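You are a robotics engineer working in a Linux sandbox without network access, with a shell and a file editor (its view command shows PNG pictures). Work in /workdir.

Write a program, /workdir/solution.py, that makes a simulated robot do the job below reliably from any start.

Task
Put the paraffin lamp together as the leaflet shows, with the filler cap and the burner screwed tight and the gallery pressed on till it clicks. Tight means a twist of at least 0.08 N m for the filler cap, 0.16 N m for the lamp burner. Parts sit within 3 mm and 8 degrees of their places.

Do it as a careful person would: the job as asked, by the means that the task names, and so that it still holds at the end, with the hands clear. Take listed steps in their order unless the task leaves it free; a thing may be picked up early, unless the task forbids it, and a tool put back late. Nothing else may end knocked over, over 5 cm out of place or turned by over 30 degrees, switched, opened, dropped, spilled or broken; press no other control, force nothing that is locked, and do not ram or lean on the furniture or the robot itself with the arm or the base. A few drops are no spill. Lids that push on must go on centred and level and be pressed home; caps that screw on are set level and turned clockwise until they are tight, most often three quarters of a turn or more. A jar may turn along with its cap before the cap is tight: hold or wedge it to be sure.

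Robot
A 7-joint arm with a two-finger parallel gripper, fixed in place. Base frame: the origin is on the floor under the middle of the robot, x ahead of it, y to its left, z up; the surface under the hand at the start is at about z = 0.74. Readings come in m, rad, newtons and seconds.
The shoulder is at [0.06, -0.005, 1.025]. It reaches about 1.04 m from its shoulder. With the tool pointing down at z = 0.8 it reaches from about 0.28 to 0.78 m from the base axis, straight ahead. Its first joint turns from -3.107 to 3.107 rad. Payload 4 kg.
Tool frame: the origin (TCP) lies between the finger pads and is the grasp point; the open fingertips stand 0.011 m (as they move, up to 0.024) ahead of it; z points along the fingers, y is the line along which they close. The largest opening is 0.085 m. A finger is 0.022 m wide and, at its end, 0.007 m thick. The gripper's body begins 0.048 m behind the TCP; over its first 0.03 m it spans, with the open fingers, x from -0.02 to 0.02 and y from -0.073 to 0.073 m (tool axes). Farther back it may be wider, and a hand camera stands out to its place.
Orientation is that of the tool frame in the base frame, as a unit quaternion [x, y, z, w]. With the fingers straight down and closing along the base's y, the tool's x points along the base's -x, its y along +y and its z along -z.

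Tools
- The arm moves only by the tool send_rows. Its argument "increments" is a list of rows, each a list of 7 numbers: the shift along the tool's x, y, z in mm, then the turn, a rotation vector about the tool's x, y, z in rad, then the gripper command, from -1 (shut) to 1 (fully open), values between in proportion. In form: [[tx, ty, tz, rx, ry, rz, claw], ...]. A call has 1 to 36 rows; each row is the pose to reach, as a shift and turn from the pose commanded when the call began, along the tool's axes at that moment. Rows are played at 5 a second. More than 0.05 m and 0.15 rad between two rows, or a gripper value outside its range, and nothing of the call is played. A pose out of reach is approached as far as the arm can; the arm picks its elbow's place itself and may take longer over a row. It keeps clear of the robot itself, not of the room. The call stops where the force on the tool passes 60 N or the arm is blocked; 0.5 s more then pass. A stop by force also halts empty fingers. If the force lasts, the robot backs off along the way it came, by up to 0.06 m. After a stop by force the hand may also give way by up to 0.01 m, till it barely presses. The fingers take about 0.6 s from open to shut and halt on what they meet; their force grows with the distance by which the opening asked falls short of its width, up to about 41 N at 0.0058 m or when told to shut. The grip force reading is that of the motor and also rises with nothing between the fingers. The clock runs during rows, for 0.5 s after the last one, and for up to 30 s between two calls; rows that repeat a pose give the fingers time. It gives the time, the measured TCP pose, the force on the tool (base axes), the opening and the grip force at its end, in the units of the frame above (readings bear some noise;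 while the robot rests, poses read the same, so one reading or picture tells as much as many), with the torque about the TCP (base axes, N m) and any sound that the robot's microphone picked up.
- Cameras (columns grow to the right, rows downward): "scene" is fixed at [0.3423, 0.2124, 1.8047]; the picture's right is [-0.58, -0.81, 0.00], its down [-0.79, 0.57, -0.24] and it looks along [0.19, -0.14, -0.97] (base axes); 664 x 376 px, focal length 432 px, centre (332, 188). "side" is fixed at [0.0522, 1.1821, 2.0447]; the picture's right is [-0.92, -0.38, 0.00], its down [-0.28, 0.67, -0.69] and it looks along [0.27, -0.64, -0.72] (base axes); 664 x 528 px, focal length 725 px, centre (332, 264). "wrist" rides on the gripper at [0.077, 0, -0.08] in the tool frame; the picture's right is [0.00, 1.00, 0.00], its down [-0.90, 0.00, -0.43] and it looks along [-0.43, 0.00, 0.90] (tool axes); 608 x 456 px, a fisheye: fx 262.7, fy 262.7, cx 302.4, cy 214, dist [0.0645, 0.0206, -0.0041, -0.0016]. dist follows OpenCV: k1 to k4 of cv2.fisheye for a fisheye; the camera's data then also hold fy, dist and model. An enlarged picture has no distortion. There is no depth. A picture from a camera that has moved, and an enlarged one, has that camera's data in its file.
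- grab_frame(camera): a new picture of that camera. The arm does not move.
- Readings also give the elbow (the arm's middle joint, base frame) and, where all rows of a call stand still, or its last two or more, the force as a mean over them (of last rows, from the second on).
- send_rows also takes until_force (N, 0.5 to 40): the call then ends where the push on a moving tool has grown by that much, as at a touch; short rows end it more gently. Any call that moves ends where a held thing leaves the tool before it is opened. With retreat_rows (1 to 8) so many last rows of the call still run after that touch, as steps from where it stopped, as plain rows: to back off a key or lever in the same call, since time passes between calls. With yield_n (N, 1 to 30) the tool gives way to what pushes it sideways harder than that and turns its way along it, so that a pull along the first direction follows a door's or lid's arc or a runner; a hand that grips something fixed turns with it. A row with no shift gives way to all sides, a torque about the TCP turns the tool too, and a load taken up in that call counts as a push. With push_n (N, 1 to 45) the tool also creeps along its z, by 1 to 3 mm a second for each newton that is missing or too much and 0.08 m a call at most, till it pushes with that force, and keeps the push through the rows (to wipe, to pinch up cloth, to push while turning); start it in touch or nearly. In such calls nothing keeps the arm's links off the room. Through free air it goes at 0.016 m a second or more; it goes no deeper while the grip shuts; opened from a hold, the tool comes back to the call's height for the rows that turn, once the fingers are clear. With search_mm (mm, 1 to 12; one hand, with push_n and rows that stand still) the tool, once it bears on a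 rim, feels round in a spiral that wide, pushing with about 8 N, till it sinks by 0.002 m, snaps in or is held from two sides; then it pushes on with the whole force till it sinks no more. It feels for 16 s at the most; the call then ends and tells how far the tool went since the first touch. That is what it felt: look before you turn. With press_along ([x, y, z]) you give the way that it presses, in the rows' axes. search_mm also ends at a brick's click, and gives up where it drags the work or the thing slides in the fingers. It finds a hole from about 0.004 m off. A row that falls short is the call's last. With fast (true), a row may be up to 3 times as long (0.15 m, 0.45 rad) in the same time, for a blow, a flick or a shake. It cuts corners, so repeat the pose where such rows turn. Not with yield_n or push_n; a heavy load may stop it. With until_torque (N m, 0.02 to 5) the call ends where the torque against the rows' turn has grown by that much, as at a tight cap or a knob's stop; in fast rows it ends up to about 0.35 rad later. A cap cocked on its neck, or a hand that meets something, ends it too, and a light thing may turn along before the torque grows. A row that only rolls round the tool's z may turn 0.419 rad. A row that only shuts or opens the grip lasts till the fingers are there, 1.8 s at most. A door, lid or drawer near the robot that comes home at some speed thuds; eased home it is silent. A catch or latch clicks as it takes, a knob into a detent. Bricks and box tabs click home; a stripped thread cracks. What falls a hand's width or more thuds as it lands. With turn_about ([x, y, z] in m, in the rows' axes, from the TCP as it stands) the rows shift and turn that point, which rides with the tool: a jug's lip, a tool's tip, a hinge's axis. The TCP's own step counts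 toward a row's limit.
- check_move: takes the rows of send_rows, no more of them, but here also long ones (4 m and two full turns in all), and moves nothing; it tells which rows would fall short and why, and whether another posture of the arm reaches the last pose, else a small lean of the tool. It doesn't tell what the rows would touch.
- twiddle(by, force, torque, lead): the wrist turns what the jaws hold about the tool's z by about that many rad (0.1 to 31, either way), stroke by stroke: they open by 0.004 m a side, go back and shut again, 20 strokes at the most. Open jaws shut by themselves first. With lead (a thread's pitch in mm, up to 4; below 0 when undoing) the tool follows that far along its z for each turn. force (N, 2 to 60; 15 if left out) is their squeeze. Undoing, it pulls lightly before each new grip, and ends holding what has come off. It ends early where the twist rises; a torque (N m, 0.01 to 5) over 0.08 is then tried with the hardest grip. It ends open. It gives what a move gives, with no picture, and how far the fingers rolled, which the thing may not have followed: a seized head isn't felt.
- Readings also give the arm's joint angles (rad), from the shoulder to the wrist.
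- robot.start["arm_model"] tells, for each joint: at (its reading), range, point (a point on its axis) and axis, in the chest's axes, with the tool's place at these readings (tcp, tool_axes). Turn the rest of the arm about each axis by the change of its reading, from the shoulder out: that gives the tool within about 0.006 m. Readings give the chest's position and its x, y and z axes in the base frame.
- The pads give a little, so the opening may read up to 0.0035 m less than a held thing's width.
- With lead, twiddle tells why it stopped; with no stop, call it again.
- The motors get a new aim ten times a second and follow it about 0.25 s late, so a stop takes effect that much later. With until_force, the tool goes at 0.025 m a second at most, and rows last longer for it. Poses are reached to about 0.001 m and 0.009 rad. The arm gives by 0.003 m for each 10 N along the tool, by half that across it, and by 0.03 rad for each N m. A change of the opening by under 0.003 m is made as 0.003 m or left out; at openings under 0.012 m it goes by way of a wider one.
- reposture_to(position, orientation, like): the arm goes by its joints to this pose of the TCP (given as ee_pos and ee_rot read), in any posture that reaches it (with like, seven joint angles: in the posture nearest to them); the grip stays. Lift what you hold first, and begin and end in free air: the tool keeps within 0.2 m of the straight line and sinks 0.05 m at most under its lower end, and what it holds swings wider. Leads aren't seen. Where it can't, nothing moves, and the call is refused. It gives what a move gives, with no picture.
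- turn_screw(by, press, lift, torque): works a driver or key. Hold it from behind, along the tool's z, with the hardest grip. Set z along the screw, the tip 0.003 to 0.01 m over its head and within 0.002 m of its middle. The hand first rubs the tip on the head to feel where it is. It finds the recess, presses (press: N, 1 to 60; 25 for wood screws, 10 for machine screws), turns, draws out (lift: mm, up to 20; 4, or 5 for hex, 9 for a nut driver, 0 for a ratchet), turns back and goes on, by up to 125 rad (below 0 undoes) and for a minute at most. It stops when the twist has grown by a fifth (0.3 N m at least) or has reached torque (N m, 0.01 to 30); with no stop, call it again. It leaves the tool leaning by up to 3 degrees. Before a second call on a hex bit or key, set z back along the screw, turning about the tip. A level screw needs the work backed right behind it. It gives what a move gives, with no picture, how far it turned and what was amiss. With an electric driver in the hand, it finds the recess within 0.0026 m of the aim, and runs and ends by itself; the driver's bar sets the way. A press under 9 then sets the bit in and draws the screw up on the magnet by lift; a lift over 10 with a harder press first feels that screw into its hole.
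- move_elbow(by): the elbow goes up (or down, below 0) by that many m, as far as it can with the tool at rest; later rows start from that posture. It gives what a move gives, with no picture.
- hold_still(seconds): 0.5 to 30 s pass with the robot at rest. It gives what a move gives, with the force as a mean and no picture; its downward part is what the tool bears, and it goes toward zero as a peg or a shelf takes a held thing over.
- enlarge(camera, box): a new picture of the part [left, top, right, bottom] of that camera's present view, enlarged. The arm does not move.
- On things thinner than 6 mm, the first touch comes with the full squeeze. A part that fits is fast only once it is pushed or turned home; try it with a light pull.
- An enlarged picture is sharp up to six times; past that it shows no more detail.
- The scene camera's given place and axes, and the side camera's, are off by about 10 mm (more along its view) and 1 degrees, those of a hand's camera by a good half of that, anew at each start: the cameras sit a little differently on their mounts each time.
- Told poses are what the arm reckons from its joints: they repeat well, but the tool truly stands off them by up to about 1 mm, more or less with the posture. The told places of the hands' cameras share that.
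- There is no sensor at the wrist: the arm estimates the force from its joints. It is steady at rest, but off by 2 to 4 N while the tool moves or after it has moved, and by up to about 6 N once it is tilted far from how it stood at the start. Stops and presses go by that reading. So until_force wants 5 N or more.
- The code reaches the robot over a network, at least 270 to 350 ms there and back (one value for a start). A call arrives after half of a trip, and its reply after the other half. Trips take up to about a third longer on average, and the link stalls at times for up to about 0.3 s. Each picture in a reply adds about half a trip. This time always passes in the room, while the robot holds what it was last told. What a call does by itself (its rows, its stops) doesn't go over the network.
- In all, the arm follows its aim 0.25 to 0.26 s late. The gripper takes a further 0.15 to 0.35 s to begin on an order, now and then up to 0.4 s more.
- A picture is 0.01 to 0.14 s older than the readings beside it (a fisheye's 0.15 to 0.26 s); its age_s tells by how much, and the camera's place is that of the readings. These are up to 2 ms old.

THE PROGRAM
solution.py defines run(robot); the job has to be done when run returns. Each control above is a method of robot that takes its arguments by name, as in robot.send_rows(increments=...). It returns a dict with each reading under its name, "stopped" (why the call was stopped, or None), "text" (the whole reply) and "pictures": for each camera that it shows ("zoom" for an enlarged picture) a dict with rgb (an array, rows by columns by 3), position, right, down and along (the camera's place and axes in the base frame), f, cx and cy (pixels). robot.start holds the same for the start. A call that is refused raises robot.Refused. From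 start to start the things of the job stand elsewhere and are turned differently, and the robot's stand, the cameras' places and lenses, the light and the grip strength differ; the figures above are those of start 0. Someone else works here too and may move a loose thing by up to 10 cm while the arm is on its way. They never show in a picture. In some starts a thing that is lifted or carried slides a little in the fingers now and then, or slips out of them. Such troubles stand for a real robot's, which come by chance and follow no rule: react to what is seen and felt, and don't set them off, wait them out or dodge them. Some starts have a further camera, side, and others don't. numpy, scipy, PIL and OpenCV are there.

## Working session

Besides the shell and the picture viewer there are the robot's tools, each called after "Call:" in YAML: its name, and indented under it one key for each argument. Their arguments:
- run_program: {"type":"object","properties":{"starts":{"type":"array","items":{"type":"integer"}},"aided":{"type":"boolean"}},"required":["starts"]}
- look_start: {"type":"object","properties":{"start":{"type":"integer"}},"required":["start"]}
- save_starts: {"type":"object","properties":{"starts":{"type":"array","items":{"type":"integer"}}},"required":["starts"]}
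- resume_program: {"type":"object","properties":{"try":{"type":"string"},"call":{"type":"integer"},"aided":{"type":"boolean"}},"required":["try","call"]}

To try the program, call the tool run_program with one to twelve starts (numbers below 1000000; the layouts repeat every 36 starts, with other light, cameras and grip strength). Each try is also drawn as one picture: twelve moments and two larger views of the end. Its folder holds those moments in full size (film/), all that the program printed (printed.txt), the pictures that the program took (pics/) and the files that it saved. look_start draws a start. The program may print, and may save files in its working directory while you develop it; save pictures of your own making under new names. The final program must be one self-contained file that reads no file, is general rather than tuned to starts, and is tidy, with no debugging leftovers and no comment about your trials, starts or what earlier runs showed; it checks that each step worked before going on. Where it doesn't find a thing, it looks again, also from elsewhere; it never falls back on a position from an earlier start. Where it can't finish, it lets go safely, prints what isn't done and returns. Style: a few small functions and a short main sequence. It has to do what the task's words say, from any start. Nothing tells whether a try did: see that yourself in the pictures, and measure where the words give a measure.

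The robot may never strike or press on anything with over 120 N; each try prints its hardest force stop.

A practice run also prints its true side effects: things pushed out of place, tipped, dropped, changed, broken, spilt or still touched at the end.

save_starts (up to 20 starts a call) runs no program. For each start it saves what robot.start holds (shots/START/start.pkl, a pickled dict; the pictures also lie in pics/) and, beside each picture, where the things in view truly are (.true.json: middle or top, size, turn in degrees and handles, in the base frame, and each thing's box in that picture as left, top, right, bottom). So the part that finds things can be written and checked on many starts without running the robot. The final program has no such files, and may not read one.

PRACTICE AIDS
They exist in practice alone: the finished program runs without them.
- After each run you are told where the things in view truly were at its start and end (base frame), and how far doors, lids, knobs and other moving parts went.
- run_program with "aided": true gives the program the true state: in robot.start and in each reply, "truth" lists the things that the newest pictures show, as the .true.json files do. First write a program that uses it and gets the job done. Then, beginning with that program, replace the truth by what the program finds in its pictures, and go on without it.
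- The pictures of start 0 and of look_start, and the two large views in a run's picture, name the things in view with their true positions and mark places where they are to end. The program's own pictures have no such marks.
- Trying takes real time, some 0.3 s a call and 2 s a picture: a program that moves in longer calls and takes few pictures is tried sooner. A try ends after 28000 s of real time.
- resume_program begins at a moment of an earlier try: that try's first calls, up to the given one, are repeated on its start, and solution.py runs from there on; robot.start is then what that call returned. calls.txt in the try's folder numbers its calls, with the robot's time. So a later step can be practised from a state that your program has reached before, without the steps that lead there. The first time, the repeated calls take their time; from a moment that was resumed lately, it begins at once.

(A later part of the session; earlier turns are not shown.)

View /workdir/v/m.png

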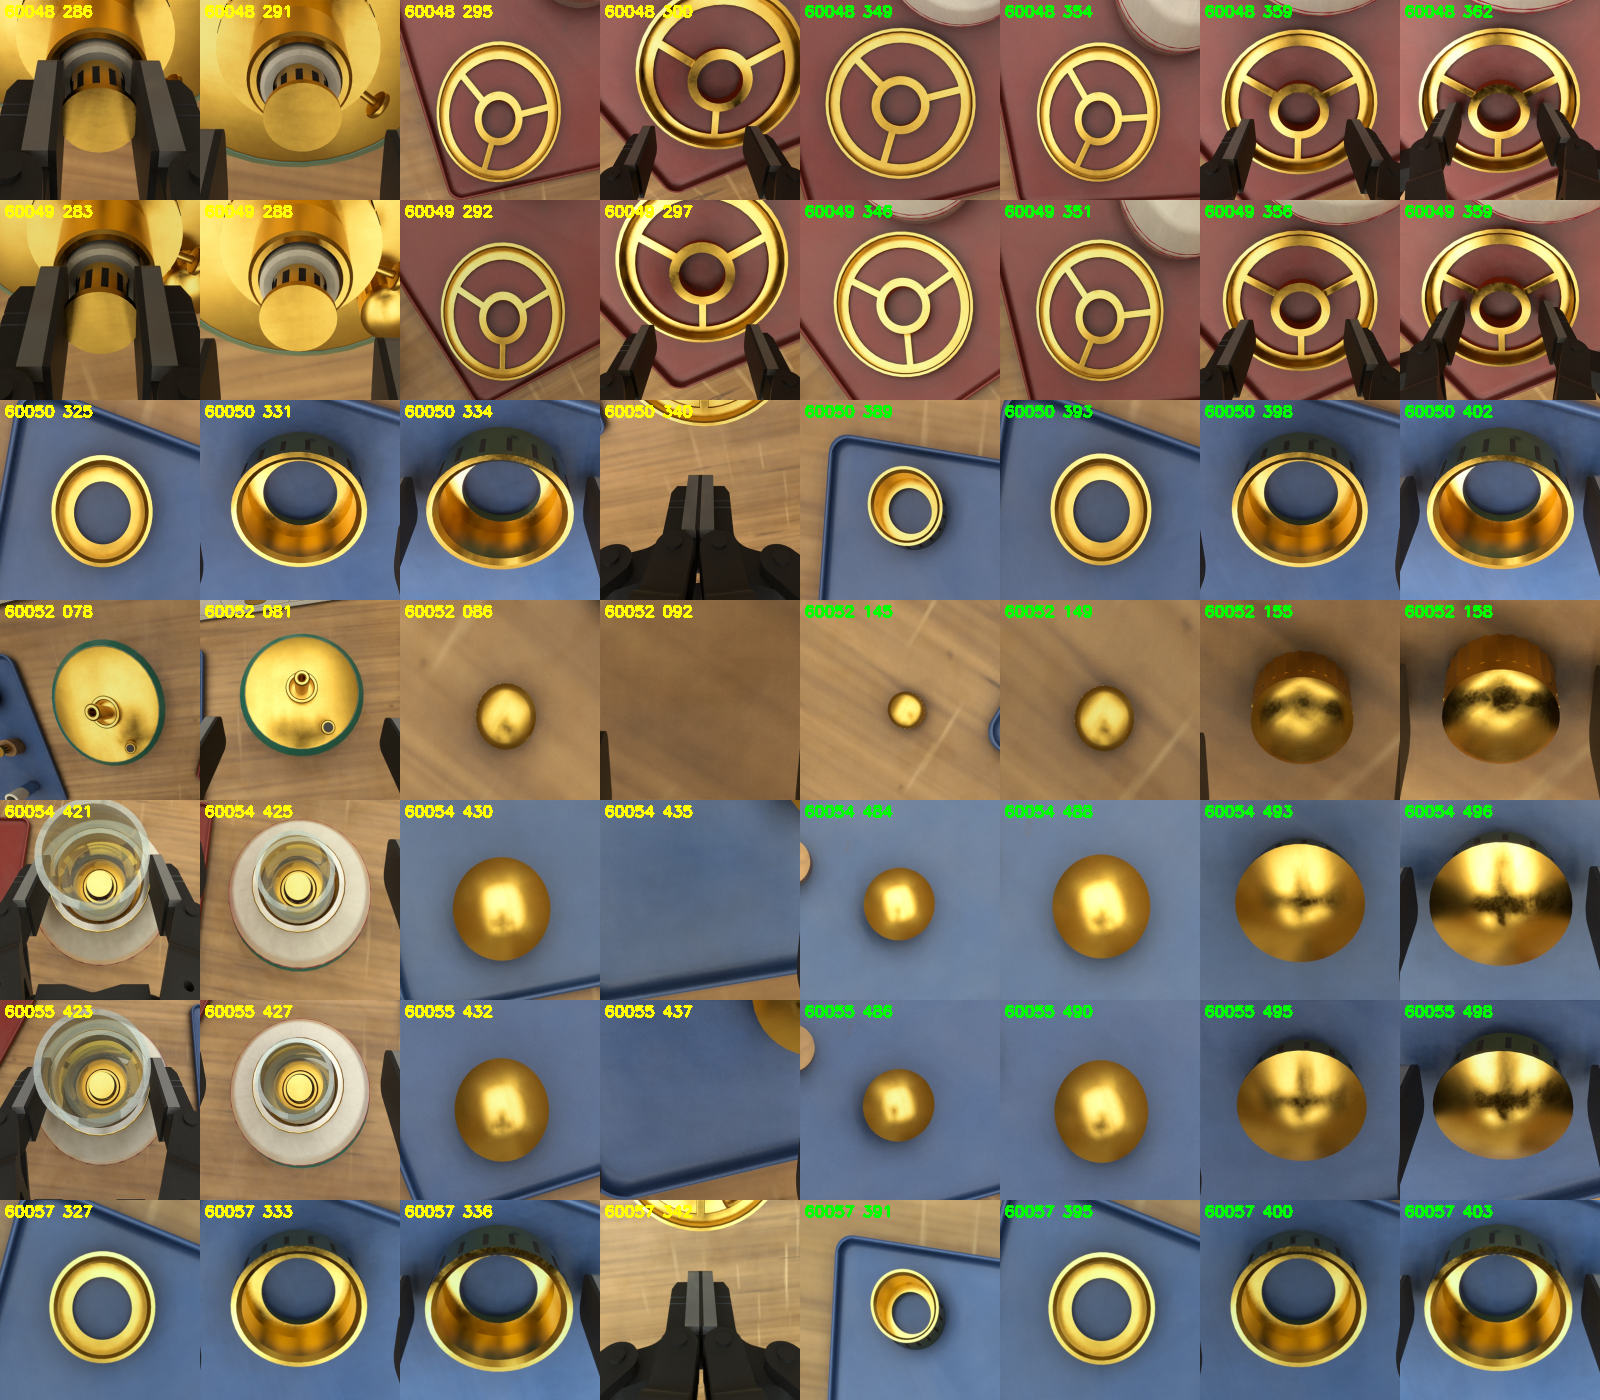

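Call:
run_program:
  starts: [60060,60061,60062,60063,60064,60065,60066,60067,60068,60069,60070,60071]

```text
start 60060: the program ran to its end; ended at 913 s after 424 calls; force stops 0; side effects: none; picture: runs/083_start60060/film.png
truly, at the start (base frame, m): green lamp fount middle [0.69, -0.04, 0.804], turned 90.0 degrees; wick sleeve middle [0.73, -0.23, 0.771], turned 90.0 degrees; flame spreader middle [0.65, -0.225, 0.765], turned 90.0 degrees; shade ring middle [0.7, 0.142, 0.749], turned 84.0 degrees; glass chimney middle [0.758, 0.368, 0.805], turned -155.0 degrees; white lamp shade middle [0.595, 0.248, 0.787], turned 84.0 degrees; smoke cap middle [0.57, -0.23, 0.759], turned 90.0 degrees; filler cap middle [0.758, -0.437, 0.747], turned -90.0 degrees; lamp burner middle [0.65, -0.346, 0.769], turned 90.0 degrees; chimney gallery middle [0.57, -0.345, 0.754], turned 180.0 degrees; lamp leaflet middle [0.394, -0.043, 0.873], turned 91.0 degrees; blue lamp tray middle [0.65, -0.285, 0.752], turned 90.0 degrees
truly, at the end (base frame, m): green lamp fount middle [0.689, -0.037, 0.804], turned 82.0 degrees; wick sleeve middle [0.689, -0.038, 0.843], turned 105.0 degrees; flame spreader middle [0.689, -0.037, 0.869], turned 107.0 degrees; shade ring middle [0.689, -0.038, 0.85], turned 57.0 degrees; glass chimney middle [0.689, -0.037, 0.927], turned 174.0 degrees; white lamp shade middle [0.689, -0.038, 0.891], turned 55.0 degrees; smoke cap middle [0.689, -0.038, 0.998], turned 111.0 degrees; filler cap middle [0.727, -0.009, 0.824], turned -33.0 degrees; lamp burner middle [0.687, -0.032, 0.842], turned -66.0 degrees; chimney gallery middle [0.689, -0.037, 0.867], turned -149.0 degrees; lamp leaflet middle [0.394, -0.043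, 0.873], turned 91.0 degrees; red lamp tray middle [0.647, 0.196, 0.745], turned 84.0 degrees; blue lamp tray middle [0.65, -0.285, 0.752], turned 90.0 degrees
truly, parts that move: barrel pump handle turns from 0 (shut) to 40 (open) degrees: -0 at the start, -0 to -0 on the way, -0 at the end
The lamp is assembled.

start 60061: the program ran to its end; ended at 890 s after 414 calls; force stops 0; side effects: none; picture: runs/083_start60061/film.png
truly, at the start (base frame, m): green lamp fount middle [0.68, -0.057, 0.804], turned -112.0 degrees; wick sleeve middle [0.57, 0.13, 0.771], turned -90.0 degrees; flame spreader middle [0.65, 0.125, 0.765], turned -90.0 degrees; shade ring middle [0.585, -0.25, 0.749], turned -88.0 degrees; glass chimney middle [0.502, -0.465, 0.805], turned -153.0 degrees; white lamp shade middle [0.704, -0.34, 0.787], turned -88.0 degrees; smoke cap middle [0.73, 0.13, 0.759], turned -90.0 degrees; filler cap middle [0.449, 0.323, 0.747], turned 166.0 degrees; lamp burner middle [0.65, 0.245, 0.769], turned -90.0 degrees; chimney gallery middle [0.73, 0.245, 0.754], turned 0.0 degrees; blue lamp tray middle [0.65, 0.185, 0.752], turned -90.0 degrees
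truly, at the end (base frame, m): green lamp fount middle [0.681, -0.057, 0.804], turned -114.0 degrees; wick sleeve middle [0.681, -0.057, 0.843], turned -121.0 degrees; flame spreader middle [0.681, -0.057, 0.869], turned -106.0 degrees; shade ring middle [0.681, -0.056, 0.85], turned -65.0 degrees; glass chimney middle [0.681, -0.058, 0.927], turned -111.0 degrees; white lamp shade middle [0.681, -0.057, 0.891], turned -65.0 degrees; smoke cap middle [0.681, -0.057, 0.998], turned -106.0 degrees; filler cap middle [0.636, -0.074, 0.824], turned 117.0 degrees; lamp burner middle [0.678, -0.062, 0.842], turned 63.0 degrees; chimney gallery middle [0.681, -0.057, 0.867], turned -25.0 degrees; lamp leaflet middle [0.919, 0.042, 0.873], turned -92.0 degrees; blue lamp tray middle [0.65, 0.185, 0.752], turned -90.0 degrees; red lamp tray middle [0.644, -0.296, 0.745], turned -88.0 degrees
The lamp is assembled.

start 60062: the program ran to its end; ended at 875 s after 414 calls; force stops 0; side effects: none; picture: runs/083_start60062/film.png
truly, at the start (base frame, m): green lamp fount middle [0.605, 0.107, 0.804], turned -155.0 degrees; wick sleeve middle [0.73, -0.08, 0.771], turned 90.0 degrees; flame spreader middle [0.65, -0.075, 0.765], turned 90.0 degrees; shade ring middle [0.715, 0.331, 0.749], turned 88.0 degrees; glass chimney middle [0.743, 0.514, 0.805], turned -141.0 degrees; white lamp shade middle [0.602, 0.428, 0.787], turned 88.0 degrees; smoke cap middle [0.57, -0.08, 0.759], turned 90.0 degrees; filler cap middle [0.749, -0.174, 0.751], turned 175.0 degrees; lamp burner middle [0.65, -0.196, 0.769], turned 90.0 degrees; chimney gallery middle [0.57, -0.195, 0.754], turned 180.0 degrees; lamp leaflet middle [0.373, 0.113, 0.873], turned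 92.0 degrees; blue lamp tray middle [0.65, -0.135, 0.752], turned 90.0 degrees
truly, at the end (base frame, m): green lamp fount middle [0.604, 0.106, 0.804], turned -158.0 degrees; wick sleeve middle [0.604, 0.107, 0.843], turned 107.0 degrees; flame spreader middle [0.605, 0.106, 0.869], turned 109.0 degrees; shade ring middle [0.604, 0.106, 0.85], turned 70.0 degrees; glass chimney middle [0.605, 0.107, 0.927], turned -167.0 degrees; white lamp shade middle [0.605, 0.106, 0.891], turned 61.0 degrees; smoke cap middle [0.604, 0.106, 0.998], turned 110.0 degrees; filler cap middle [0.56, 0.125, 0.824], turned -159.0 degrees; lamp burner middle [0.602, 0.111, 0.842], turned -63.0 degrees; chimney gallery middle [0.604, 0.106, 0.867], turned -148.0 degrees; lamp leaflet middle [0.373, 0.113, 0.873], turned 92.0 degrees; blue lamp tray middle [0.65, -0.135, 0.752], turned 90.0 degrees
The lamp is assembled.

start 60063: the program ran to its end; ended at 960 s after 468 calls; force stops 0; side effects: none; picture: runs/083_start60063/film.png
truly, at the start (base frame, m): green lamp fount middle [0.616, -0.037, 0.804], turned -44.0 degrees; wick sleeve middle [0.73, -0.23, 0.771], turned 90.0 degrees; flame spreader middle [0.65, -0.225, 0.765], turned 90.0 degrees; shade ring middle [0.708, 0.157, 0.749], turned 90.0 degrees; glass chimney middle [0.834, 0.351, 0.805], turned 50.0 degrees; white lamp shade middle [0.592, 0.251, 0.787], turned 90.0 degrees; smoke cap middle [0.57, -0.23, 0.759], turned 90.0 degrees; filler cap middle [0.854, -0.381, 0.747], turned -72.0 degrees; lamp burner middle [0.65, -0.346, 0.769], turned 90.0 degrees; chimney gallery middle [0.57, -0.345, 0.754], turned 180.0 degrees; lamp leaflet middle [0.383, -0.041, 0.873], turned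 91.0 degrees; blue lamp tray middle [0.65, -0.285, 0.752], turned 90.0 degrees
truly, at the end (base frame, m): green lamp fount middle [0.62, -0.037, 0.804], turned -49.0 degrees; wick sleeve middle [0.62, -0.037, 0.843], turned 109.0 degrees; flame spreader middle [0.62, -0.037, 0.869], turned 106.0 degrees; shade ring middle [0.62, -0.037, 0.85], turned 56.0 degrees; glass chimney middle [0.62, -0.037, 0.927], turned 22.0 degrees; white lamp shade middle [0.62, -0.038, 0.891], turned 60.0 degrees; smoke cap middle [0.62, -0.037, 0.998], turned 110.0 degrees; filler cap middle [0.616, -0.085, 0.824], turned -5.0 degrees; lamp burner middle [0.618, -0.032, 0.842], turned -64.0 degrees; chimney gallery middle [0.62, -0.037, 0.867], turned -149.0 degrees; lamp leaflet middle [0.383, -0.041, 0.873], turned 91.0 degrees; red lamp tray middle [0.65, 0.205, 0.745], turned 90.0 degrees
truly, parts that move: barrel pump handle turns from 0 (shut) to 40 (open) degrees: -0 at the start, -0 to -0 on the way, -0 at the end
The lamp is assembled.

start 60064: the program ran to its end; ended at 863 s after 411 calls; force stops 0; side effects: none; picture: runs/083_start60064/film.png
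truly, at the start (base frame, m): green lamp fount middle [0.697, -0.064, 0.804], turned 154.0 degrees; wick sleeve middle [0.57, 0.13, 0.771], turned -90.0 degrees; flame spreader middle [0.65, 0.125, 0.765], turned -90.0 degrees; shade ring middle [0.592, -0.259, 0.749], turned -90.0 degrees; glass chimney middle [0.462, -0.44, 0.805], turned 143.0 degrees; white lamp shade middle [0.708, -0.354, 0.787], turned -90.0 degrees; smoke cap middle [0.73, 0.13, 0.759], turned -90.0 degrees; filler cap middle [0.458, 0.316, 0.747], turned -140.0 degrees; lamp burner middle [0.65, 0.245, 0.769], turned -90.0 degrees; chimney gallery middle [0.73, 0.245, 0.754], turned 0.0 degrees; red lamp tray middle [0.65, -0.307, 0.745], turned -90.0 degrees
truly, at the end (base frame, m): green lamp fount middle [0.698, -0.065, 0.804], turned 145.0 degrees; wick sleeve middle [0.698, -0.065, 0.843], turned -117.0 degrees; flame spreader middle [0.698, -0.065, 0.869], turned -108.0 degrees; shade ring middle [0.699, -0.064, 0.85], turned -66.0 degrees; glass chimney middle [0.698, -0.065, 0.927], turned -175.0 degrees; white lamp shade middle [0.7, -0.065, 0.891], turned -68.0 degrees; smoke cap middle [0.698, -0.064, 0.998], turned -107.0 degrees; filler cap middle [0.689, -0.018, 0.824], turned 148.0 degrees; lamp burner middle [0.695, -0.069, 0.842], turned 58.0 degrees; chimney gallery middle [0.698, -0.065, 0.867], turned -26.0 degrees; lamp leaflet middle [0.919, -0.049, 0.873], turned -90.0 degrees; blue lamp tray middle [0.65, 0.185, 0.752], turned -90.0 degrees; red lamp tray middle [0.65, -0.307, 0.745], turned -90.0 degrees
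The lamp is assembled.

start 60065: the program ran to its end; ended at 1004 s after 480 calls; force stops 0; side effects: none; picture: runs/083_start60065/film.png
truly, at the start (base frame, m): green lamp fount middle [0.61, -0.16, 0.804], turned -90.0 degrees; wick sleeve middle [0.57, 0.03, 0.771], turned -90.0 degrees; flame spreader middle [0.65, 0.025, 0.765], turned -90.0 degrees; shade ring middle [0.592, -0.357, 0.749], turned -90.0 degrees; glass chimney middle [0.457, -0.537, 0.805], turned 94.0 degrees; white lamp shade middle [0.708, -0.451, 0.787], turned -90.0 degrees; smoke cap middle [0.73, 0.03, 0.759], turned -90.0 degrees; filler cap middle [0.534, 0.24, 0.747], turned 49.0 degrees; lamp burner middle [0.65, 0.145, 0.769], turned -90.0 degrees; chimney gallery middle [0.73, 0.145, 0.754], turned 0.0 degrees; red lamp tray middle [0.65, -0.405, 0.745], turned -90.0 degrees
truly, at the end (base frame, m): green lamp fount middle [0.615, -0.162, 0.804], turned -99.0 degrees; wick sleeve middle [0.616, -0.162, 0.843], turned -112.0 degrees; flame spreader middle [0.616, -0.162, 0.869], turned -109.0 degrees; shade ring middle [0.615, -0.162, 0.85], turned -76.0 degrees; glass chimney middle [0.615, -0.162, 0.927], turned 131.0 degrees; white lamp shade middle [0.615, -0.163, 0.891], turned -71.0 degrees; smoke cap middle [0.615, -0.162, 0.998], turned -109.0 degrees; filler cap middle [0.576, -0.191, 0.824], turned 16.0 degrees; lamp burner middle [0.613, -0.167, 0.842], turned 58.0 degrees; chimney gallery middle [0.615, -0.162, 0.867], turned -30.0 degrees; blue lamp tray middle [0.65, 0.085, 0.752], turned -90.0 degrees
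The lamp is assembled.

start 60066: the program ran to its end; ended at 854 s after 414 calls; force stops 0; side effects: none; picture: runs/083_start60066/film.png
truly, at the start (base frame, m): green lamp fount middle [0.668, -0.071, 0.804], turned -165.0 degrees; wick sleeve middle [0.57, 0.13, 0.771], turned -90.0 degrees; flame spreader middle [0.65, 0.125, 0.765], turned -90.0 degrees; shade ring middle [0.592, -0.257, 0.749], turned -90.0 degrees; glass chimney middle [0.542, -0.465, 0.805], turned -59.0 degrees; white lamp shade middle [0.708, -0.351, 0.787], turned -90.0 degrees; smoke cap middle [0.73, 0.13, 0.759], turned -90.0 degrees; filler cap middle [0.593, 0.201, 0.751], turned -68.0 degrees; lamp burner middle [0.65, 0.245, 0.769], turned -90.0 degrees; chimney gallery middle [0.73, 0.245, 0.754], turned 0.0 degrees; blue lamp tray middle [0.65, 0.185, 0.752], turned -90.0 degrees
truly, at the end (base frame, m): green lamp fount middle [0.668, -0.072, 0.804], turned -165.0 degrees; wick sleeve middle [0.668, -0.072, 0.843], turned -111.0 degrees; flame spreader middle [0.668, -0.072, 0.869], turned -109.0 degrees; shade ring middle [0.667, -0.072, 0.85], turned -67.0 degrees; glass chimney middle [0.667, -0.072, 0.927], turned -22.0 degrees; white lamp shade middle [0.667, -0.072, 0.891], turned -68.0 degrees; smoke cap middle [0.667, -0.072, 0.998], turned -108.0 degrees; filler cap middle [0.626, -0.048, 0.824], turned -93.0 degrees; lamp burner middle [0.665, -0.077, 0.842], turned 61.0 degrees; chimney gallery middle [0.668, -0.072, 0.867], turned -27.0 degrees; lamp leaflet middle [0.915, -0.027, 0.873], turned -88.0 degrees; blue lamp tray middle [0.65, 0.185, 0.752], turned -90.0 degrees; red lamp tray middle [0.65, -0.305, 0.745],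 turned -90.0 degrees
The lamp is assembled.

start 60067: the program ran to its end; ended at 877 s after 412 calls; force stops 0; side effects: none; picture: runs/083_start60067/film.png
truly, at the start (base frame, m): green lamp fount middle [0.63, -0.119, 0.804], turned 164.0 degrees; wick sleeve middle [0.524, 0.088, 0.771], turned -90.0 degrees; flame spreader middle [0.604, 0.082, 0.765], turned -90.0 degrees; shade ring middle [0.555, -0.325, 0.749], turned -86.0 degrees; glass chimney middle [0.425, -0.499, 0.805], turned -142.0 degrees; white lamp shade middle [0.677, -0.411, 0.787], turned -86.0 degrees; smoke cap middle [0.684, 0.087, 0.759], turned -90.0 degrees; filler cap middle [0.529, 0.157, 0.751], turned 94.0 degrees; lamp burner middle [0.605, 0.202, 0.769], turned -90.0 degrees; chimney gallery middle [0.685, 0.201, 0.754], turned 0.0 degrees; blue lamp tray middle [0.605, 0.142, 0.752], turned -90.0 degrees
truly, at the end (base frame, m): green lamp fount middle [0.631, -0.119, 0.804], turned 161.0 degrees; wick sleeve middle [0.632, -0.12, 0.843], turned -116.0 degrees; flame spreader middle [0.632, -0.12, 0.869], turned -111.0 degrees; shade ring middle [0.632, -0.119, 0.85], turned -71.0 degrees; glass chimney middle [0.631, -0.12, 0.927], turned -100.0 degrees; white lamp shade middle [0.631, -0.119, 0.891], turned -64.0 degrees; smoke cap middle [0.631, -0.12, 0.998], turned -110.0 degrees; filler cap middle [0.61, -0.076, 0.824], turned 31.0 degrees; lamp burner middle [0.628, -0.124, 0.842], turned 56.0 degrees; chimney gallery middle [0.631, -0.119, 0.867], turned -30.0 degrees; lamp leaflet middle [0.878, -0.05, 0.873], turned -89.0 degrees; blue lamp tray middle [0.604, 0.142, 0.752], turned -90.0 degrees
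The lamp is assembled.

start 60068: the program ran to its end; ended at 992 s after 477 calls; force stops 0; side effects: none; picture: runs/083_start60068/film.png
truly, at the start (base frame, m): green lamp fount middle [0.61, -0.06, 0.804], turned -90.0 degrees; wick sleeve middle [0.58, 0.136, 0.771], turned -90.0 degrees; flame spreader middle [0.66, 0.131, 0.765], turned -90.0 degrees; shade ring middle [0.592, -0.257, 0.749], turned -90.0 degrees; glass chimney middle [0.472, -0.448, 0.805], turned 91.0 degrees; white lamp shade middle [0.708, -0.351, 0.787], turned -90.0 degrees; smoke cap middle [0.74, 0.135, 0.759], turned -90.0 degrees; filler cap middle [0.5, 0.259, 0.747], turned -161.0 degrees; lamp burner middle [0.661, 0.251, 0.769], turned -90.0 degrees; chimney gallery middle [0.741, 0.25, 0.754], turned 0.0 degrees; blue lamp tray middle [0.661, 0.191, 0.752], turned -90.0 degrees; red lamp tray middle [0.65, -0.305, 0.745], turned -90.0 degrees
truly, at the end (base frame, m): green lamp fount middle [0.611, -0.062, 0.804], turned -95.0 degrees; wick sleeve middle [0.611, -0.062, 0.843], turned -117.0 degrees; flame spreader middle [0.612, -0.062, 0.869], turned -109.0 degrees; shade ring middle [0.612, -0.062, 0.85], turned -66.0 degrees; glass chimney middle [0.612, -0.062, 0.927], turned 129.0 degrees; white lamp shade middle [0.612, -0.061, 0.891], turned -68.0 degrees; smoke cap middle [0.612, -0.062, 0.998], turned -108.0 degrees; filler cap middle [0.575, -0.093, 0.824], turned 164.0 degrees; lamp burner middle [0.609, -0.067, 0.842], turned 67.0 degrees; chimney gallery middle [0.611, -0.062, 0.867], turned -27.0 degrees
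The lamp is assembled.

start 60069: the program ran to its end; ended at 865 s after 412 calls; force stops 0; side effects: none; picture: runs/083_start60069/film.png
truly, at the start (base frame, m): green lamp fount middle [0.61, -0.06, 0.804], turned -90.0 degrees; wick sleeve middle [0.57, 0.13, 0.771], turned -90.0 degrees; flame spreader middle [0.65, 0.125, 0.765], turned -90.0 degrees; shade ring middle [0.593, -0.29, 0.749], turned -94.0 degrees; glass chimney middle [0.564, -0.424, 0.809], turned -58.0 degrees; white lamp shade middle [0.701, -0.392, 0.787], turned -94.0 degrees; smoke cap middle [0.73, 0.13, 0.759], turned -90.0 degrees; filler cap middle [0.486, 0.313, 0.747], turned -104.0 degrees; lamp burner middle [0.65, 0.245, 0.769], turned -90.0 degrees; chimney gallery middle [0.73, 0.245, 0.754], turned 0.0 degrees; red lamp tray middle [0.647, -0.342, 0.745], turned -94.0 degrees
truly, at the end (base frame, m): green lamp fount middle [0.611, -0.061, 0.804], turned -93.0 degrees; wick sleeve middle [0.612, -0.061, 0.843], turned -122.0 degrees; flame spreader middle [0.611, -0.061, 0.869], turned -108.0 degrees; shade ring middle [0.611, -0.061, 0.85], turned -66.0 degrees; glass chimney middle [0.611, -0.061, 0.927], turned -24.0 degrees; white lamp shade middle [0.612, -0.061, 0.891], turned -69.0 degrees; smoke cap middle [0.611, -0.061, 0.998], turned -108.0 degrees; filler cap middle [0.575, -0.093, 0.824], turned -144.0 degrees; lamp burner middle [0.609, -0.066, 0.842], turned 61.0 degrees; chimney gallery middle [0.611, -0.061, 0.867], turned -26.0 degrees; blue lamp tray middle [0.649, 0.185, 0.752], turned -90.0 degrees
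The lamp is assembled.

start 60070: the program ran to its end; ended at 908 s after 429 calls; force stops 0; side effects: none; picture: runs/083_start60070/film.png
truly, at the start (base frame, m): green lamp fount middle [0.626, -0.002, 0.804], turned 109.0 degrees; wick sleeve middle [0.712, -0.197, 0.771], turned 92.0 degrees; flame spreader middle [0.632, -0.195, 0.765], turned 92.0 degrees; shade ring middle [0.702, 0.206, 0.749], turned 86.0 degrees; glass chimney middle [0.722, 0.321, 0.809], turned 86.0 degrees; white lamp shade middle [0.593, 0.308, 0.787], turned 86.0 degrees; smoke cap middle [0.552, -0.203, 0.759], turned 92.0 degrees; filler cap middle [0.858, -0.241, 0.747], turned 2.0 degrees; lamp burner middle [0.637, -0.315, 0.769], turned 92.0 degrees; chimney gallery middle [0.557, -0.318, 0.754], turned -178.0 degrees; lamp leaflet middle [0.384, -0.052, 0.873], turned 93.0 degrees
truly, at the end (base frame, m): green lamp fount middle [0.624, -0.002, 0.804], turned 103.0 degrees; wick sleeve middle [0.625, -0.002, 0.843], turned 110.0 degrees; flame spreader middle [0.624, -0.002, 0.869], turned 110.0 degrees; shade ring middle [0.624, -0.002, 0.85], turned 67.0 degrees; glass chimney middle [0.625, -0.002, 0.927], turned 60.0 degrees; white lamp shade middle [0.625, -0.001, 0.891], turned 55.0 degrees; smoke cap middle [0.624, -0.002, 0.998], turned 114.0 degrees; filler cap middle [0.65, 0.039, 0.824], turned -62.0 degrees; lamp burner middle [0.622, 0.003, 0.842], turned -61.0 degrees; chimney gallery middle [0.624, -0.002, 0.867], turned -139.0 degrees; lamp leaflet middle [0.384, -0.052, 0.873], turned 93.0 degrees; blue lamp tray middle [0.634, -0.255, 0.752], turned 92.0 degrees
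truly, parts that move: barrel pump handle turns from 0 (shut) to 40 (open) degrees: -0 at the start, -0 to -0 on the way, -0 at the end
The lamp is assembled.

start 60071: the program ran to its end; ended at 870 s after 412 calls; force stops 0; side effects: none; picture: runs/083_start60071/film.png
truly, at the start (base frame, m): green lamp fount middle [0.61, -0.16, 0.804], turned -90.0 degrees; wick sleeve middle [0.57, 0.03, 0.771], turned -90.0 degrees; flame spreader middle [0.65, 0.025, 0.765], turned -90.0 degrees; shade ring middle [0.599, -0.392, 0.749], turned -86.0 degrees; glass chimney middle [0.49, -0.466, 0.805], turned -2.0 degrees; white lamp shade middle [0.72, -0.478, 0.787], turned -86.0 degrees; smoke cap middle [0.73, 0.03, 0.759], turned -90.0 degrees; filler cap middle [0.445, 0.1, 0.747], turned 150.0 degrees; lamp burner middle [0.65, 0.145, 0.769], turned -90.0 degrees; chimney gallery middle [0.73, 0.145, 0.754], turned 0.0 degrees
truly, at the end (base frame, m): green lamp fount middle [0.611, -0.161, 0.804], turned -93.0 degrees; wick sleeve middle [0.611, -0.161, 0.843], turned -110.0 degrees; flame spreader middle [0.611, -0.161, 0.869], turned -109.0 degrees; shade ring middle [0.611, -0.161, 0.85], turned -76.0 degrees; glass chimney middle [0.611, -0.161, 0.927], turned 29.0 degrees; white lamp shade middle [0.612, -0.161, 0.891], turned -67.0 degrees; smoke cap middle [0.611, -0.16, 0.998], turned -110.0 degrees; filler cap middle [0.575, -0.193, 0.824], turned 136.0 degrees; lamp burner middle [0.608, -0.166, 0.842], turned 62.0 degrees; chimney gallery middle [0.611, -0.161, 0.867], turned -29.0 degrees; blue lamp tray middle [0.65, 0.085, 0.752], turned -90.0 degrees
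The lamp is assembled.
```

Call:
run_program:
  starts: [60072,60073,60074,60075,60076,60077,60078,60079,60080,60081,60082,60083]

```text
start 60072: the program ran to its end; ended at 857 s after 413 calls; force stops 0; side effects: none; picture: runs/084_start60072/film.png
truly, at the start (base frame, m): green lamp fount middle [0.614, 0.002, 0.804], turned 152.0 degrees; wick sleeve middle [0.73, -0.18, 0.771], turned 90.0 degrees; flame spreader middle [0.65, -0.175, 0.765], turned 90.0 degrees; shade ring middle [0.708, 0.207, 0.749], turned 90.0 degrees; glass chimney middle [0.751, 0.416, 0.805], turned 132.0 degrees; white lamp shade middle [0.592, 0.301, 0.787], turned 90.0 degrees; smoke cap middle [0.57, -0.18, 0.759], turned 90.0 degrees; filler cap middle [0.809, -0.245, 0.747], turned -157.0 degrees; lamp burner middle [0.65, -0.296, 0.769], turned 90.0 degrees; chimney gallery middle [0.57, -0.295, 0.754], turned 180.0 degrees; lamp leaflet middle [0.384, -0.009, 0.873], turned 94.0 degrees
truly, at the end (base frame, m): green lamp fount middle [0.611, 0.002, 0.804], turned 145.0 degrees; wick sleeve middle [0.612, 0.001, 0.843], turned 110.0 degrees; flame spreader middle [0.612, 0.001, 0.869], turned 107.0 degrees; shade ring middle [0.612, 0.001, 0.85], turned 60.0 degrees; glass chimney middle [0.611, 0.001, 0.927], turned 101.0 degrees; white lamp shade middle [0.612, 0.0, 0.891], turned 60.0 degrees; smoke cap middle [0.611, 0.001, 0.998], turned 109.0 degrees; filler cap middle [0.603, 0.049, 0.824], turned -176.0 degrees; lamp burner middle [0.609, 0.006, 0.842], turned -66.0 degrees; chimney gallery middle [0.611, 0.002, 0.867], turned -150.0 degrees; lamp leaflet middle [0.384, -0.009, 0.873], turned 94.0 degrees; blue lamp tray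 middle [0.65, -0.235, 0.752], turned 90.0 degrees
truly, parts that move: barrel pump handle turns from 0 (shut) to 40 (open) degrees: -0 at the start, -0 to -0 on the way, -0 at the end
The lamp is assembled.

start 60073: the program ran to its end; ended at 1024 s after 470 calls; force stops 0; side effects: none; picture: runs/084_start60073/film.png
truly, at the start (base frame, m): green lamp fount middle [0.69, 0.01, 0.804], turned 90.0 degrees; wick sleeve middle [0.73, -0.18, 0.771], turned 90.0 degrees; flame spreader middle [0.65, -0.175, 0.765], turned 90.0 degrees; shade ring middle [0.708, 0.207, 0.749], turned 90.0 degrees; glass chimney middle [0.809, 0.286, 0.805], turned 179.0 degrees; white lamp shade middle [0.592, 0.301, 0.787], turned 90.0 degrees; smoke cap middle [0.57, -0.18, 0.759], turned 90.0 degrees; filler cap middle [0.759, -0.322, 0.751], turned 79.0 degrees; lamp burner middle [0.65, -0.296, 0.769], turned 90.0 degrees; chimney gallery middle [0.57, -0.295, 0.754], turned 180.0 degrees; lamp leaflet middle [0.391, -0.066, 0.873], turned 92.0 degrees; red lamp tray middle [0.65, 0.255, 0.745], turned 90.0 degrees
truly, at the end (base frame, m): green lamp fount middle [0.688, 0.013, 0.804], turned 86.0 degrees; wick sleeve middle [0.688, 0.013, 0.843], turned 112.0 degrees; flame spreader middle [0.689, 0.013, 0.869], turned 107.0 degrees; shade ring middle [0.688, 0.012, 0.85], turned 121.0 degrees; glass chimney middle [0.689, 0.013, 0.927], turned 159.0 degrees; white lamp shade middle [0.689, 0.012, 0.891], turned 62.0 degrees; smoke cap middle [0.689, 0.012, 0.998], turned 110.0 degrees; filler cap middle [0.724, 0.045, 0.824], turned 127.0 degrees; lamp burner middle [0.686, 0.018, 0.842], turned -63.0 degrees; chimney gallery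 middle [0.688, 0.013, 0.867], turned -149.0 degrees; lamp leaflet middle [0.391, -0.066, 0.873], turned 92.0 degrees; blue lamp tray middle [0.65, -0.235, 0.752], turned 90.0 degrees; red lamp tray middle [0.65, 0.255, 0.745], turned 90.0 degrees
truly, parts that move: barrel pump handle turns from 0 (shut) to 40 (open) degrees: -0 at the start, -0 to -0 on the way, -0 at the end
The lamp is assembled.

start 60074: the program ran to its end; ended at 989 s after 472 calls; force stops 0; side effects: none; picture: runs/084_start60074/film.png
truly, at the start (base frame, m): green lamp fount middle [0.632, -0.106, 0.804], turned -106.0 degrees; wick sleeve middle [0.54, 0.086, 0.771], turned -88.0 degrees; flame spreader middle [0.62, 0.085, 0.765], turned -88.0 degrees; shade ring middle [0.542, -0.307, 0.749], turned -90.0 degrees; glass chimney middle [0.475, -0.516, 0.805], turned 108.0 degrees; white lamp shade middle [0.658, -0.401, 0.787], turned -90.0 degrees; smoke cap middle [0.699, 0.093, 0.759], turned -88.0 degrees; filler cap middle [0.403, 0.145, 0.747], turned -134.0 degrees; lamp burner middle [0.615, 0.205, 0.769], turned -88.0 degrees; chimney gallery middle [0.695, 0.208, 0.754], turned 2.0 degrees; blue lamp tray middle [0.617, 0.145, 0.752], turned -88.0 degrees
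truly, at the end (base frame, m): green lamp fount middle [0.637, -0.111, 0.804], turned -116.0 degrees; wick sleeve middle [0.637, -0.112, 0.843], turned -135.0 degrees; flame spreader middle [0.637, -0.112, 0.869], turned -108.0 degrees; shade ring middle [0.637, -0.112, 0.85], turned -71.0 degrees; glass chimney middle [0.638, -0.111, 0.927], turned 153.0 degrees; white lamp shade middle [0.637, -0.111, 0.891], turned -64.0 degrees; smoke cap middle [0.638, -0.111, 0.998], turned -108.0 degrees; filler cap middle [0.591, -0.127, 0.824], turned 179.0 degrees; lamp burner middle [0.634, -0.116, 0.842], turned 61.0 degrees; chimney gallery middle [0.637, -0.111, 0.867], turned -26.0 degrees; lamp leaflet middle [0.869, -0.125, 0.873], turned -93.0 degrees; blue lamp tray middle [0.617, 0.145, 0.752], turned -88.0 degrees; red lamp tray middle [0.6, -0.355, 0.745], turned -90.0 degrees
The lamp is assembled.

start 60075: the program ran to its end; ended at 893 s after 414 calls; force stops 0; side effects: none; picture: runs/084_start60075/film.png
truly, at the start (base frame, m): green lamp fount middle [0.693, -0.034, 0.804], turned -83.0 degrees; wick sleeve middle [0.57, 0.13, 0.771], turned -90.0 degrees; flame spreader middle [0.65, 0.125, 0.765], turned -90.0 degrees; shade ring middle [0.582, -0.264, 0.749], turned -87.0 degrees; glass chimney middle [0.596, -0.388, 0.809], turned -72.0 degrees; white lamp shade middle [0.703, -0.352, 0.787], turned -87.0 degrees; smoke cap middle [0.73, 0.13, 0.759], turned -90.0 degrees; filler cap middle [0.444, 0.327, 0.747], turned 90.0 degrees; lamp burner middle [0.65, 0.245, 0.769], turned -90.0 degrees; chimney gallery middle [0.73, 0.245, 0.754], turned 0.0 degrees; red lamp tray middle [0.643, -0.309, 0.745], turned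 -87.0 degrees
truly, at the end (base frame, m): green lamp fount middle [0.698, -0.036, 0.804], turned -91.0 degrees; wick sleeve middle [0.698, -0.035, 0.843], turned -121.0 degrees; flame spreader middle [0.698, -0.036, 0.869], turned -105.0 degrees; shade ring middle [0.697, -0.035, 0.85], turned -60.0 degrees; glass chimney middle [0.697, -0.036, 0.927], turned -39.0 degrees; white lamp shade middle [0.698, -0.035, 0.891], turned -57.0 degrees; smoke cap middle [0.697, -0.036, 0.998], turned -104.0 degrees; filler cap middle [0.663, -0.069, 0.824], turned 62.0 degrees; lamp burner middle [0.696, -0.04, 0.842], turned 66.0 degrees; chimney gallery middle [0.698, -0.036, 0.867], turned -23.0 degrees; lamp leaflet middle [0.924, 0.034, 0.873], turned -91.0 degrees; blue lamp tray middle [0.65, 0.185, 0.752], turned -90.0 degrees
The lamp is assembled.

start 60076: the program ran to its end; ended at 974 s after 479 calls; force stops 0; side effects: none; picture: runs/084_start60076/film.png
truly, at the start (base frame, m): green lamp fount middle [0.61, -0.16, 0.804], turned -90.0 degrees; wick sleeve middle [0.592, 0.048, 0.771], turned -90.0 degrees; flame spreader middle [0.672, 0.044, 0.765], turned -90.0 degrees; shade ring middle [0.594, -0.394, 0.749], turned -86.0 degrees; glass chimney middle [0.495, -0.475, 0.805], turned 61.0 degrees; white lamp shade middle [0.717, -0.479, 0.787], turned -86.0 degrees; smoke cap middle [0.752, 0.049, 0.759], turned -90.0 degrees; filler cap middle [0.495, 0.141, 0.747], turned 24.0 degrees; lamp burner middle [0.672, 0.164, 0.769], turned -90.0 degrees; chimney gallery middle [0.752, 0.164, 0.754], turned 0.0 degrees; blue lamp tray middle [0.672, 0.104, 0.752], turned -90.0 degrees
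truly, at the end (base frame, m): green lamp fount middle [0.611, -0.161, 0.804], turned -92.0 degrees; wick sleeve middle [0.612, -0.161, 0.843], turned -112.0 degrees; flame spreader middle [0.611, -0.16, 0.869], turned -110.0 degrees; shade ring middle [0.611, -0.161, 0.85], turned -73.0 degrees; glass chimney middle [0.61, -0.16, 0.927], turned 92.0 degrees; white lamp shade middle [0.611, -0.159, 0.891], turned -73.0 degrees; smoke cap middle [0.61, -0.161, 0.998], turned -110.0 degrees; filler cap middle [0.576, -0.193, 0.824], turned 7.0 degrees; lamp burner middle [0.608, -0.165, 0.842], turned 59.0 degrees; chimney gallery middle [0.611, -0.161, 0.867], turned -30.0 degrees
The lamp is assembled.

start 60077: the program ran to its end; ended at 1078 s after 531 calls; force stops 0; side effects: none; picture: runs/084_start60077/film.png
truly, at the start (base frame, m): green lamp fount middle [0.61, -0.16, 0.804], turned -90.0 degrees; wick sleeve middle [0.57, 0.03, 0.771], turned -90.0 degrees; flame spreader middle [0.65, 0.025, 0.765], turned -90.0 degrees; shade ring middle [0.592, -0.357, 0.749], turned -90.0 degrees; glass chimney middle [0.459, -0.541, 0.805], turned 31.0 degrees; white lamp shade middle [0.708, -0.451, 0.787], turned -90.0 degrees; smoke cap middle [0.73, 0.03, 0.759], turned -90.0 degrees; filler cap middle [0.463, 0.199, 0.747], turned -151.0 degrees; lamp burner middle [0.65, 0.145, 0.769], turned -90.0 degrees; chimney gallery middle [0.73, 0.145, 0.754], turned 0.0 degrees
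truly, at the end (base frame, m): green lamp fount middle [0.611, -0.16, 0.804], turned -91.0 degrees; wick sleeve middle [0.611, -0.16, 0.843], turned -118.0 degrees; flame spreader middle [0.611, -0.16, 0.869], turned -128.0 degrees; shade ring middle [0.611, -0.16, 0.85], turned -76.0 degrees; glass chimney middle [0.611, -0.16, 0.927], turned 56.0 degrees; white lamp shade middle [0.612, -0.16, 0.891], turned -71.0 degrees; smoke cap middle [0.61, -0.16, 0.998], turned -109.0 degrees; filler cap middle [0.576, -0.194, 0.824], turned -176.0 degrees; lamp burner middle [0.608, -0.165, 0.842], turned 60.0 degrees; chimney gallery middle [0.611, -0.16, 0.867], turned -29.0 degrees; blue lamp tray middle [0.65, 0.085, 0.752], turned -90.0 degrees
The lamp is assembled.

start 60078: the program ran to its end; ended at 889 s after 413 calls; force stops 0; side effects: none; picture: runs/084_start60078/film.png
truly, at the start (base frame, m): green lamp fount middle [0.69, 0.06, 0.804], turned 90.0 degrees; wick sleeve middle [0.73, -0.13, 0.771], turned 90.0 degrees; flame spreader middle [0.65, -0.125, 0.765], turned 90.0 degrees; shade ring middle [0.708, 0.257, 0.749], turned 90.0 degrees; glass chimney middle [0.809, 0.422, 0.805], turned -23.0 degrees; white lamp shade middle [0.592, 0.351, 0.787], turned 90.0 degrees; smoke cap middle [0.57, -0.13, 0.759], turned 90.0 degrees; filler cap middle [0.804, -0.335, 0.747], turned -143.0 degrees; lamp burner middle [0.65, -0.246, 0.769], turned 90.0 degrees; chimney gallery middle [0.57, -0.245, 0.754], turned 180.0 degrees; lamp leaflet middle [0.385, 0.03, 0.873], turned 92.0 degrees; blue lamp tray middle [0.65, -0.185, 0.752], turned 90.0 degrees
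truly, at the end (base frame, m): green lamp fount middle [0.69, 0.061, 0.804], turned 90.0 degrees; wick sleeve middle [0.69, 0.06, 0.843], turned 107.0 degrees; flame spreader middle [0.691, 0.061, 0.869], turned 107.0 degrees; shade ring middle [0.691, 0.06, 0.85], turned 66.0 degrees; glass chimney middle [0.691, 0.06, 0.927], turned -47.0 degrees; white lamp shade middle [0.692, 0.06, 0.891], turned 62.0 degrees; smoke cap middle [0.692, 0.06, 0.998], turned 110.0 degrees; filler cap middle [0.724, 0.094, 0.824], turned -88.0 degrees; lamp burner middle [0.688, 0.065, 0.842], turned -63.0 degrees; chimney gallery middle [0.69, 0.061, 0.867], turned -149.0 degrees; lamp leaflet middle [0.385, 0.03, 0.873], turned 92.0 degrees; blue lamp tray middle [0.65, -0.185, 0.752], turned 90.0 degrees; red lamp tray middle [0.65, 0.305, 0.745], turned 90.0 degrees
The lamp is assembled.

start 60079: the program ran to its end; ended at 976 s after 467 calls; force stops 0; side effects: none; picture: runs/084_start60079/film.png
truly, at the start (base frame, m): green lamp fount middle [0.61, -0.16, 0.804], turned -90.0 degrees; wick sleeve middle [0.587, 0.044, 0.771], turned -90.0 degrees; flame spreader middle [0.667, 0.039, 0.765], turned -90.0 degrees; shade ring middle [0.604, -0.37, 0.749], turned -102.0 degrees; glass chimney middle [0.47, -0.554, 0.805], turned -75.0 degrees; white lamp shade middle [0.697, -0.486, 0.787], turned -102.0 degrees; smoke cap middle [0.747, 0.044, 0.759], turned -90.0 degrees; filler cap middle [0.572, 0.109, 0.751], turned 44.0 degrees; lamp burner middle [0.667, 0.16, 0.769], turned -90.0 degrees; chimney gallery middle [0.747, 0.159, 0.754], turned 0.0 degrees; blue lamp tray middle [0.667, 0.099, 0.752], turned -90.0 degrees
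truly, at the end (base frame, m): green lamp fount middle [0.612, -0.162, 0.804], turned -95.0 degrees; wick sleeve middle [0.613, -0.162, 0.843], turned -112.0 degrees; flame spreader middle [0.612, -0.162, 0.869], turned -112.0 degrees; shade ring middle [0.612, -0.162, 0.85], turned -76.0 degrees; glass chimney middle [0.612, -0.162, 0.927], turned -38.0 degrees; white lamp shade middle [0.613, -0.163, 0.891], turned -82.0 degrees; smoke cap middle [0.611, -0.162, 0.998], turned -110.0 degrees; filler cap middle [0.575, -0.193, 0.824], turned -8.0 degrees; lamp burner middle [0.609, -0.167, 0.842], turned 58.0 degrees; chimney gallery middle [0.612, -0.162, 0.867], turned -30.0 degrees
The lamp is assembled.

start 60080: the program ran to its end; ended at 993 s after 477 calls; force stops 0; side effects: none; picture: runs/084_start60080/film.png
truly, at the start (base frame, m): green lamp fount middle [0.56, -0.11, 0.804], turned -90.0 degrees; wick sleeve middle [0.524, 0.102, 0.771], turned -93.0 degrees; flame spreader middle [0.603, 0.092, 0.765], turned -93.0 degrees; shade ring middle [0.543, -0.324, 0.749], turned -90.0 degrees; glass chimney middle [0.447, -0.479, 0.805], turned 36.0 degrees; white lamp shade middle [0.659, -0.417, 0.787], turned -90.0 degrees; smoke cap middle [0.684, 0.092, 0.759], turned -93.0 degrees; filler cap middle [0.545, 0.167, 0.751], turned -80.0 degrees; lamp burner middle [0.611, 0.212, 0.769], turned -93.0 degrees; chimney gallery middle [0.69, 0.207, 0.754], turned -3.0 degrees; blue lamp tray middle [0.607, 0.152, 0.752], turned -93.0 degrees
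truly, at the end (base frame, m): green lamp fount middle [0.562, -0.111, 0.804], turned -94.0 degrees; wick sleeve middle [0.562, -0.111, 0.843], turned -125.0 degrees; flame spreader middle [0.562, -0.112, 0.869], turned -115.0 degrees; shade ring middle [0.562, -0.112, 0.85], turned -73.0 degrees; glass chimney middle [0.561, -0.111, 0.927], turned 75.0 degrees; white lamp shade middle [0.562, -0.112, 0.891], turned -65.0 degrees; smoke cap middle [0.561, -0.111, 0.998], turned -114.0 degrees; filler cap middle [0.525, -0.143, 0.824], turned -109.0 degrees; lamp burner middle [0.559, -0.116, 0.842], turned 53.0 degrees; chimney gallery middle [0.562, -0.111, 0.867], turned -34.0 degrees
The lamp is assembled.

start 60081: the program ran to its end; ended at 866 s after 413 calls; force stops 0; side effects: none; picture: runs/084_start60081/film.png
truly, at the start (base frame, m): green lamp fount middle [0.633, -0.033, 0.804], turned -176.0 degrees; wick sleeve middle [0.726, -0.268, 0.771], turned 84.0 degrees; flame spreader middle [0.647, -0.255, 0.765], turned 84.0 degrees; shade ring middle [0.7, 0.169, 0.749], turned 91.0 degrees; glass chimney middle [0.859, 0.332, 0.805], turned 176.0 degrees; white lamp shade middle [0.583, 0.261, 0.787], turned 91.0 degrees; smoke cap middle [0.567, -0.251, 0.759], turned 84.0 degrees; filler cap middle [0.714, -0.343, 0.751], turned -126.0 degrees; lamp burner middle [0.635, -0.374, 0.769], turned 84.0 degrees; chimney gallery middle [0.555, -0.366, 0.754], turned 174.0 degrees; lamp leaflet middle [0.386, -0.037, 0.873], turned 88.0 degrees; red lamp tray middle [0.642, 0.216, 0.745], turned 91.0 degrees
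truly, at the end (base frame, m): green lamp fount middle [0.633, -0.033, 0.804], turned -177.0 degrees; wick sleeve middle [0.633, -0.033, 0.843], turned 104.0 degrees; flame spreader middle [0.633, -0.033, 0.869], turned 101.0 degrees; shade ring middle [0.633, -0.033, 0.85], turned 56.0 degrees; glass chimney middle [0.632, -0.033, 0.927], turned 151.0 degrees; white lamp shade middle [0.633, -0.033, 0.891], turned 61.0 degrees; smoke cap middle [0.632, -0.034, 0.998], turned 99.0 degrees; filler cap middle [0.597, 0.0, 0.824], turned -133.0 degrees; lamp burner middle [0.631, -0.028, 0.842], turned -70.0 degrees; chimney gallery middle [0.633, -0.033, 0.867], turned -147.0 degrees; lamp leaflet middle [0.386, -0.037, 0.873], turned 88.0 degrees; red lamp tray middle [0.642, 0.216, 0.745], turned 91.0 degrees
truly, parts that move: barrel pump handle turns from 0 (shut) to 40 (open) degrees: -0 at the start, -0 to -0 on the way, -0 at the end
The lamp is assembled.

start 60082: the program ran to its end; ended at 1005 s after 467 calls; force stops 0; side effects: none; picture: runs/084_start60082/film.png
truly, at the start (base frame, m): green lamp fount middle [0.609, -0.027, 0.804], turned -1.0 degrees; wick sleeve middle [0.73, -0.18, 0.771], turned 90.0 degrees; flame spreader middle [0.65, -0.175, 0.765], turned 90.0 degrees; shade ring middle [0.708, 0.207, 0.749], turned 90.0 degrees; glass chimney middle [0.716, 0.415, 0.805], turned 121.0 degrees; white lamp shade middle [0.592, 0.301, 0.787], turned 90.0 degrees; smoke cap middle [0.57, -0.18, 0.759], turned 90.0 degrees; filler cap middle [0.812, -0.246, 0.747], turned 48.0 degrees; lamp burner middle [0.65, -0.296, 0.769], turned 90.0 degrees; chimney gallery middle [0.57, -0.295, 0.754], turned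 180.0 degrees; lamp leaflet middle [0.405, -0.092, 0.873], turned 90.0 degrees; blue lamp tray middle [0.65, -0.235, 0.752], turned 90.0 degrees
truly, at the end (base frame, m): green lamp fount middle [0.611, -0.026, 0.804], turned -4.0 degrees; wick sleeve middle [0.612, -0.026, 0.843], turned 110.0 degrees; flame spreader middle [0.612, -0.026, 0.869], turned 104.0 degrees; shade ring middle [0.611, -0.027, 0.85], turned 52.0 degrees; glass chimney middle [0.612, -0.026, 0.927], turned 81.0 degrees; white lamp shade middle [0.612, -0.026, 0.891], turned 57.0 degrees; smoke cap middle [0.612, -0.026, 0.998], turned 116.0 degrees; filler cap middle [0.643, -0.062, 0.824], turned 35.0 degrees; lamp burner middle [0.61, -0.021, 0.842], turned -75.0 degrees; chimney gallery middle [0.611, -0.026, 0.867], turned -153.0 degrees; lamp leaflet middle [0.405, -0.092, 0.873], turned 90.0 degrees; blue lamp tray middle [0.65, -0.235, 0.752], turned 90.0 degrees
truly, parts that move: barrel pump handle turns from 0 (shut) to 40 (open) degrees: -0 at the start, -0 to -0 on the way, -0 at the end
The lamp is assembled.

start 60083: the program ran to its end; ended at 886 s after 413 calls; force stops 0; side effects: none; picture: runs/084_start60083/film.png
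truly, at the start (base frame, m): green lamp fount middle [0.69, -0.04, 0.804], turned 90.0 degrees; wick sleeve middle [0.73, -0.23, 0.771], turned 90.0 degrees; flame spreader middle [0.65, -0.225, 0.765], turned 90.0 degrees; shade ring middle [0.716, 0.184, 0.749], turned 91.0 degrees; glass chimney middle [0.804, 0.304, 0.805], turned -165.0 degrees; white lamp shade middle [0.598, 0.276, 0.787], turned 91.0 degrees; smoke cap middle [0.57, -0.23, 0.759], turned 90.0 degrees; filler cap middle [0.711, -0.305, 0.751], turned 41.0 degrees; lamp burner middle [0.65, -0.346, 0.769], turned 90.0 degrees; chimney gallery middle [0.57, -0.345, 0.754], turned 180.0 degrees; lamp leaflet middle [0.388, -0.09, 0.873], turned 85.0 degrees; red lamp tray middle [0.657, 0.231, 0.745], turned 91.0 degrees
truly, at the end (base frame, m): green lamp fount middle [0.691, -0.038, 0.804], turned 79.0 degrees; wick sleeve middle [0.691, -0.038, 0.843], turned 99.0 degrees; flame spreader middle [0.691, -0.038, 0.869], turned 107.0 degrees; shade ring middle [0.691, -0.038, 0.85], turned 57.0 degrees; glass chimney middle [0.691, -0.038, 0.927], turned 170.0 degrees; white lamp shade middle [0.691, -0.038, 0.891], turned 61.0 degrees; smoke cap middle [0.69, -0.038, 0.998], turned 111.0 degrees; filler cap middle [0.731, -0.011, 0.824], turned 31.0 degrees; lamp burner middle [0.689, -0.033, 0.842], turned -71.0 degrees; chimney gallery middle [0.691, -0.038, 0.867], turned -149.0 degrees; lamp leaflet middle [0.388, -0.09, 0.873], turned 85.0 degrees; blue lamp tray middle [0.65, -0.285, 0.752], turned 90.0 degrees
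truly, parts that move: barrel pump handle turns from 0 (shut) to 40 (open) degrees: -0 at the start, -0 to -0 on the way, -0 at the end
The lamp is assembled.
```

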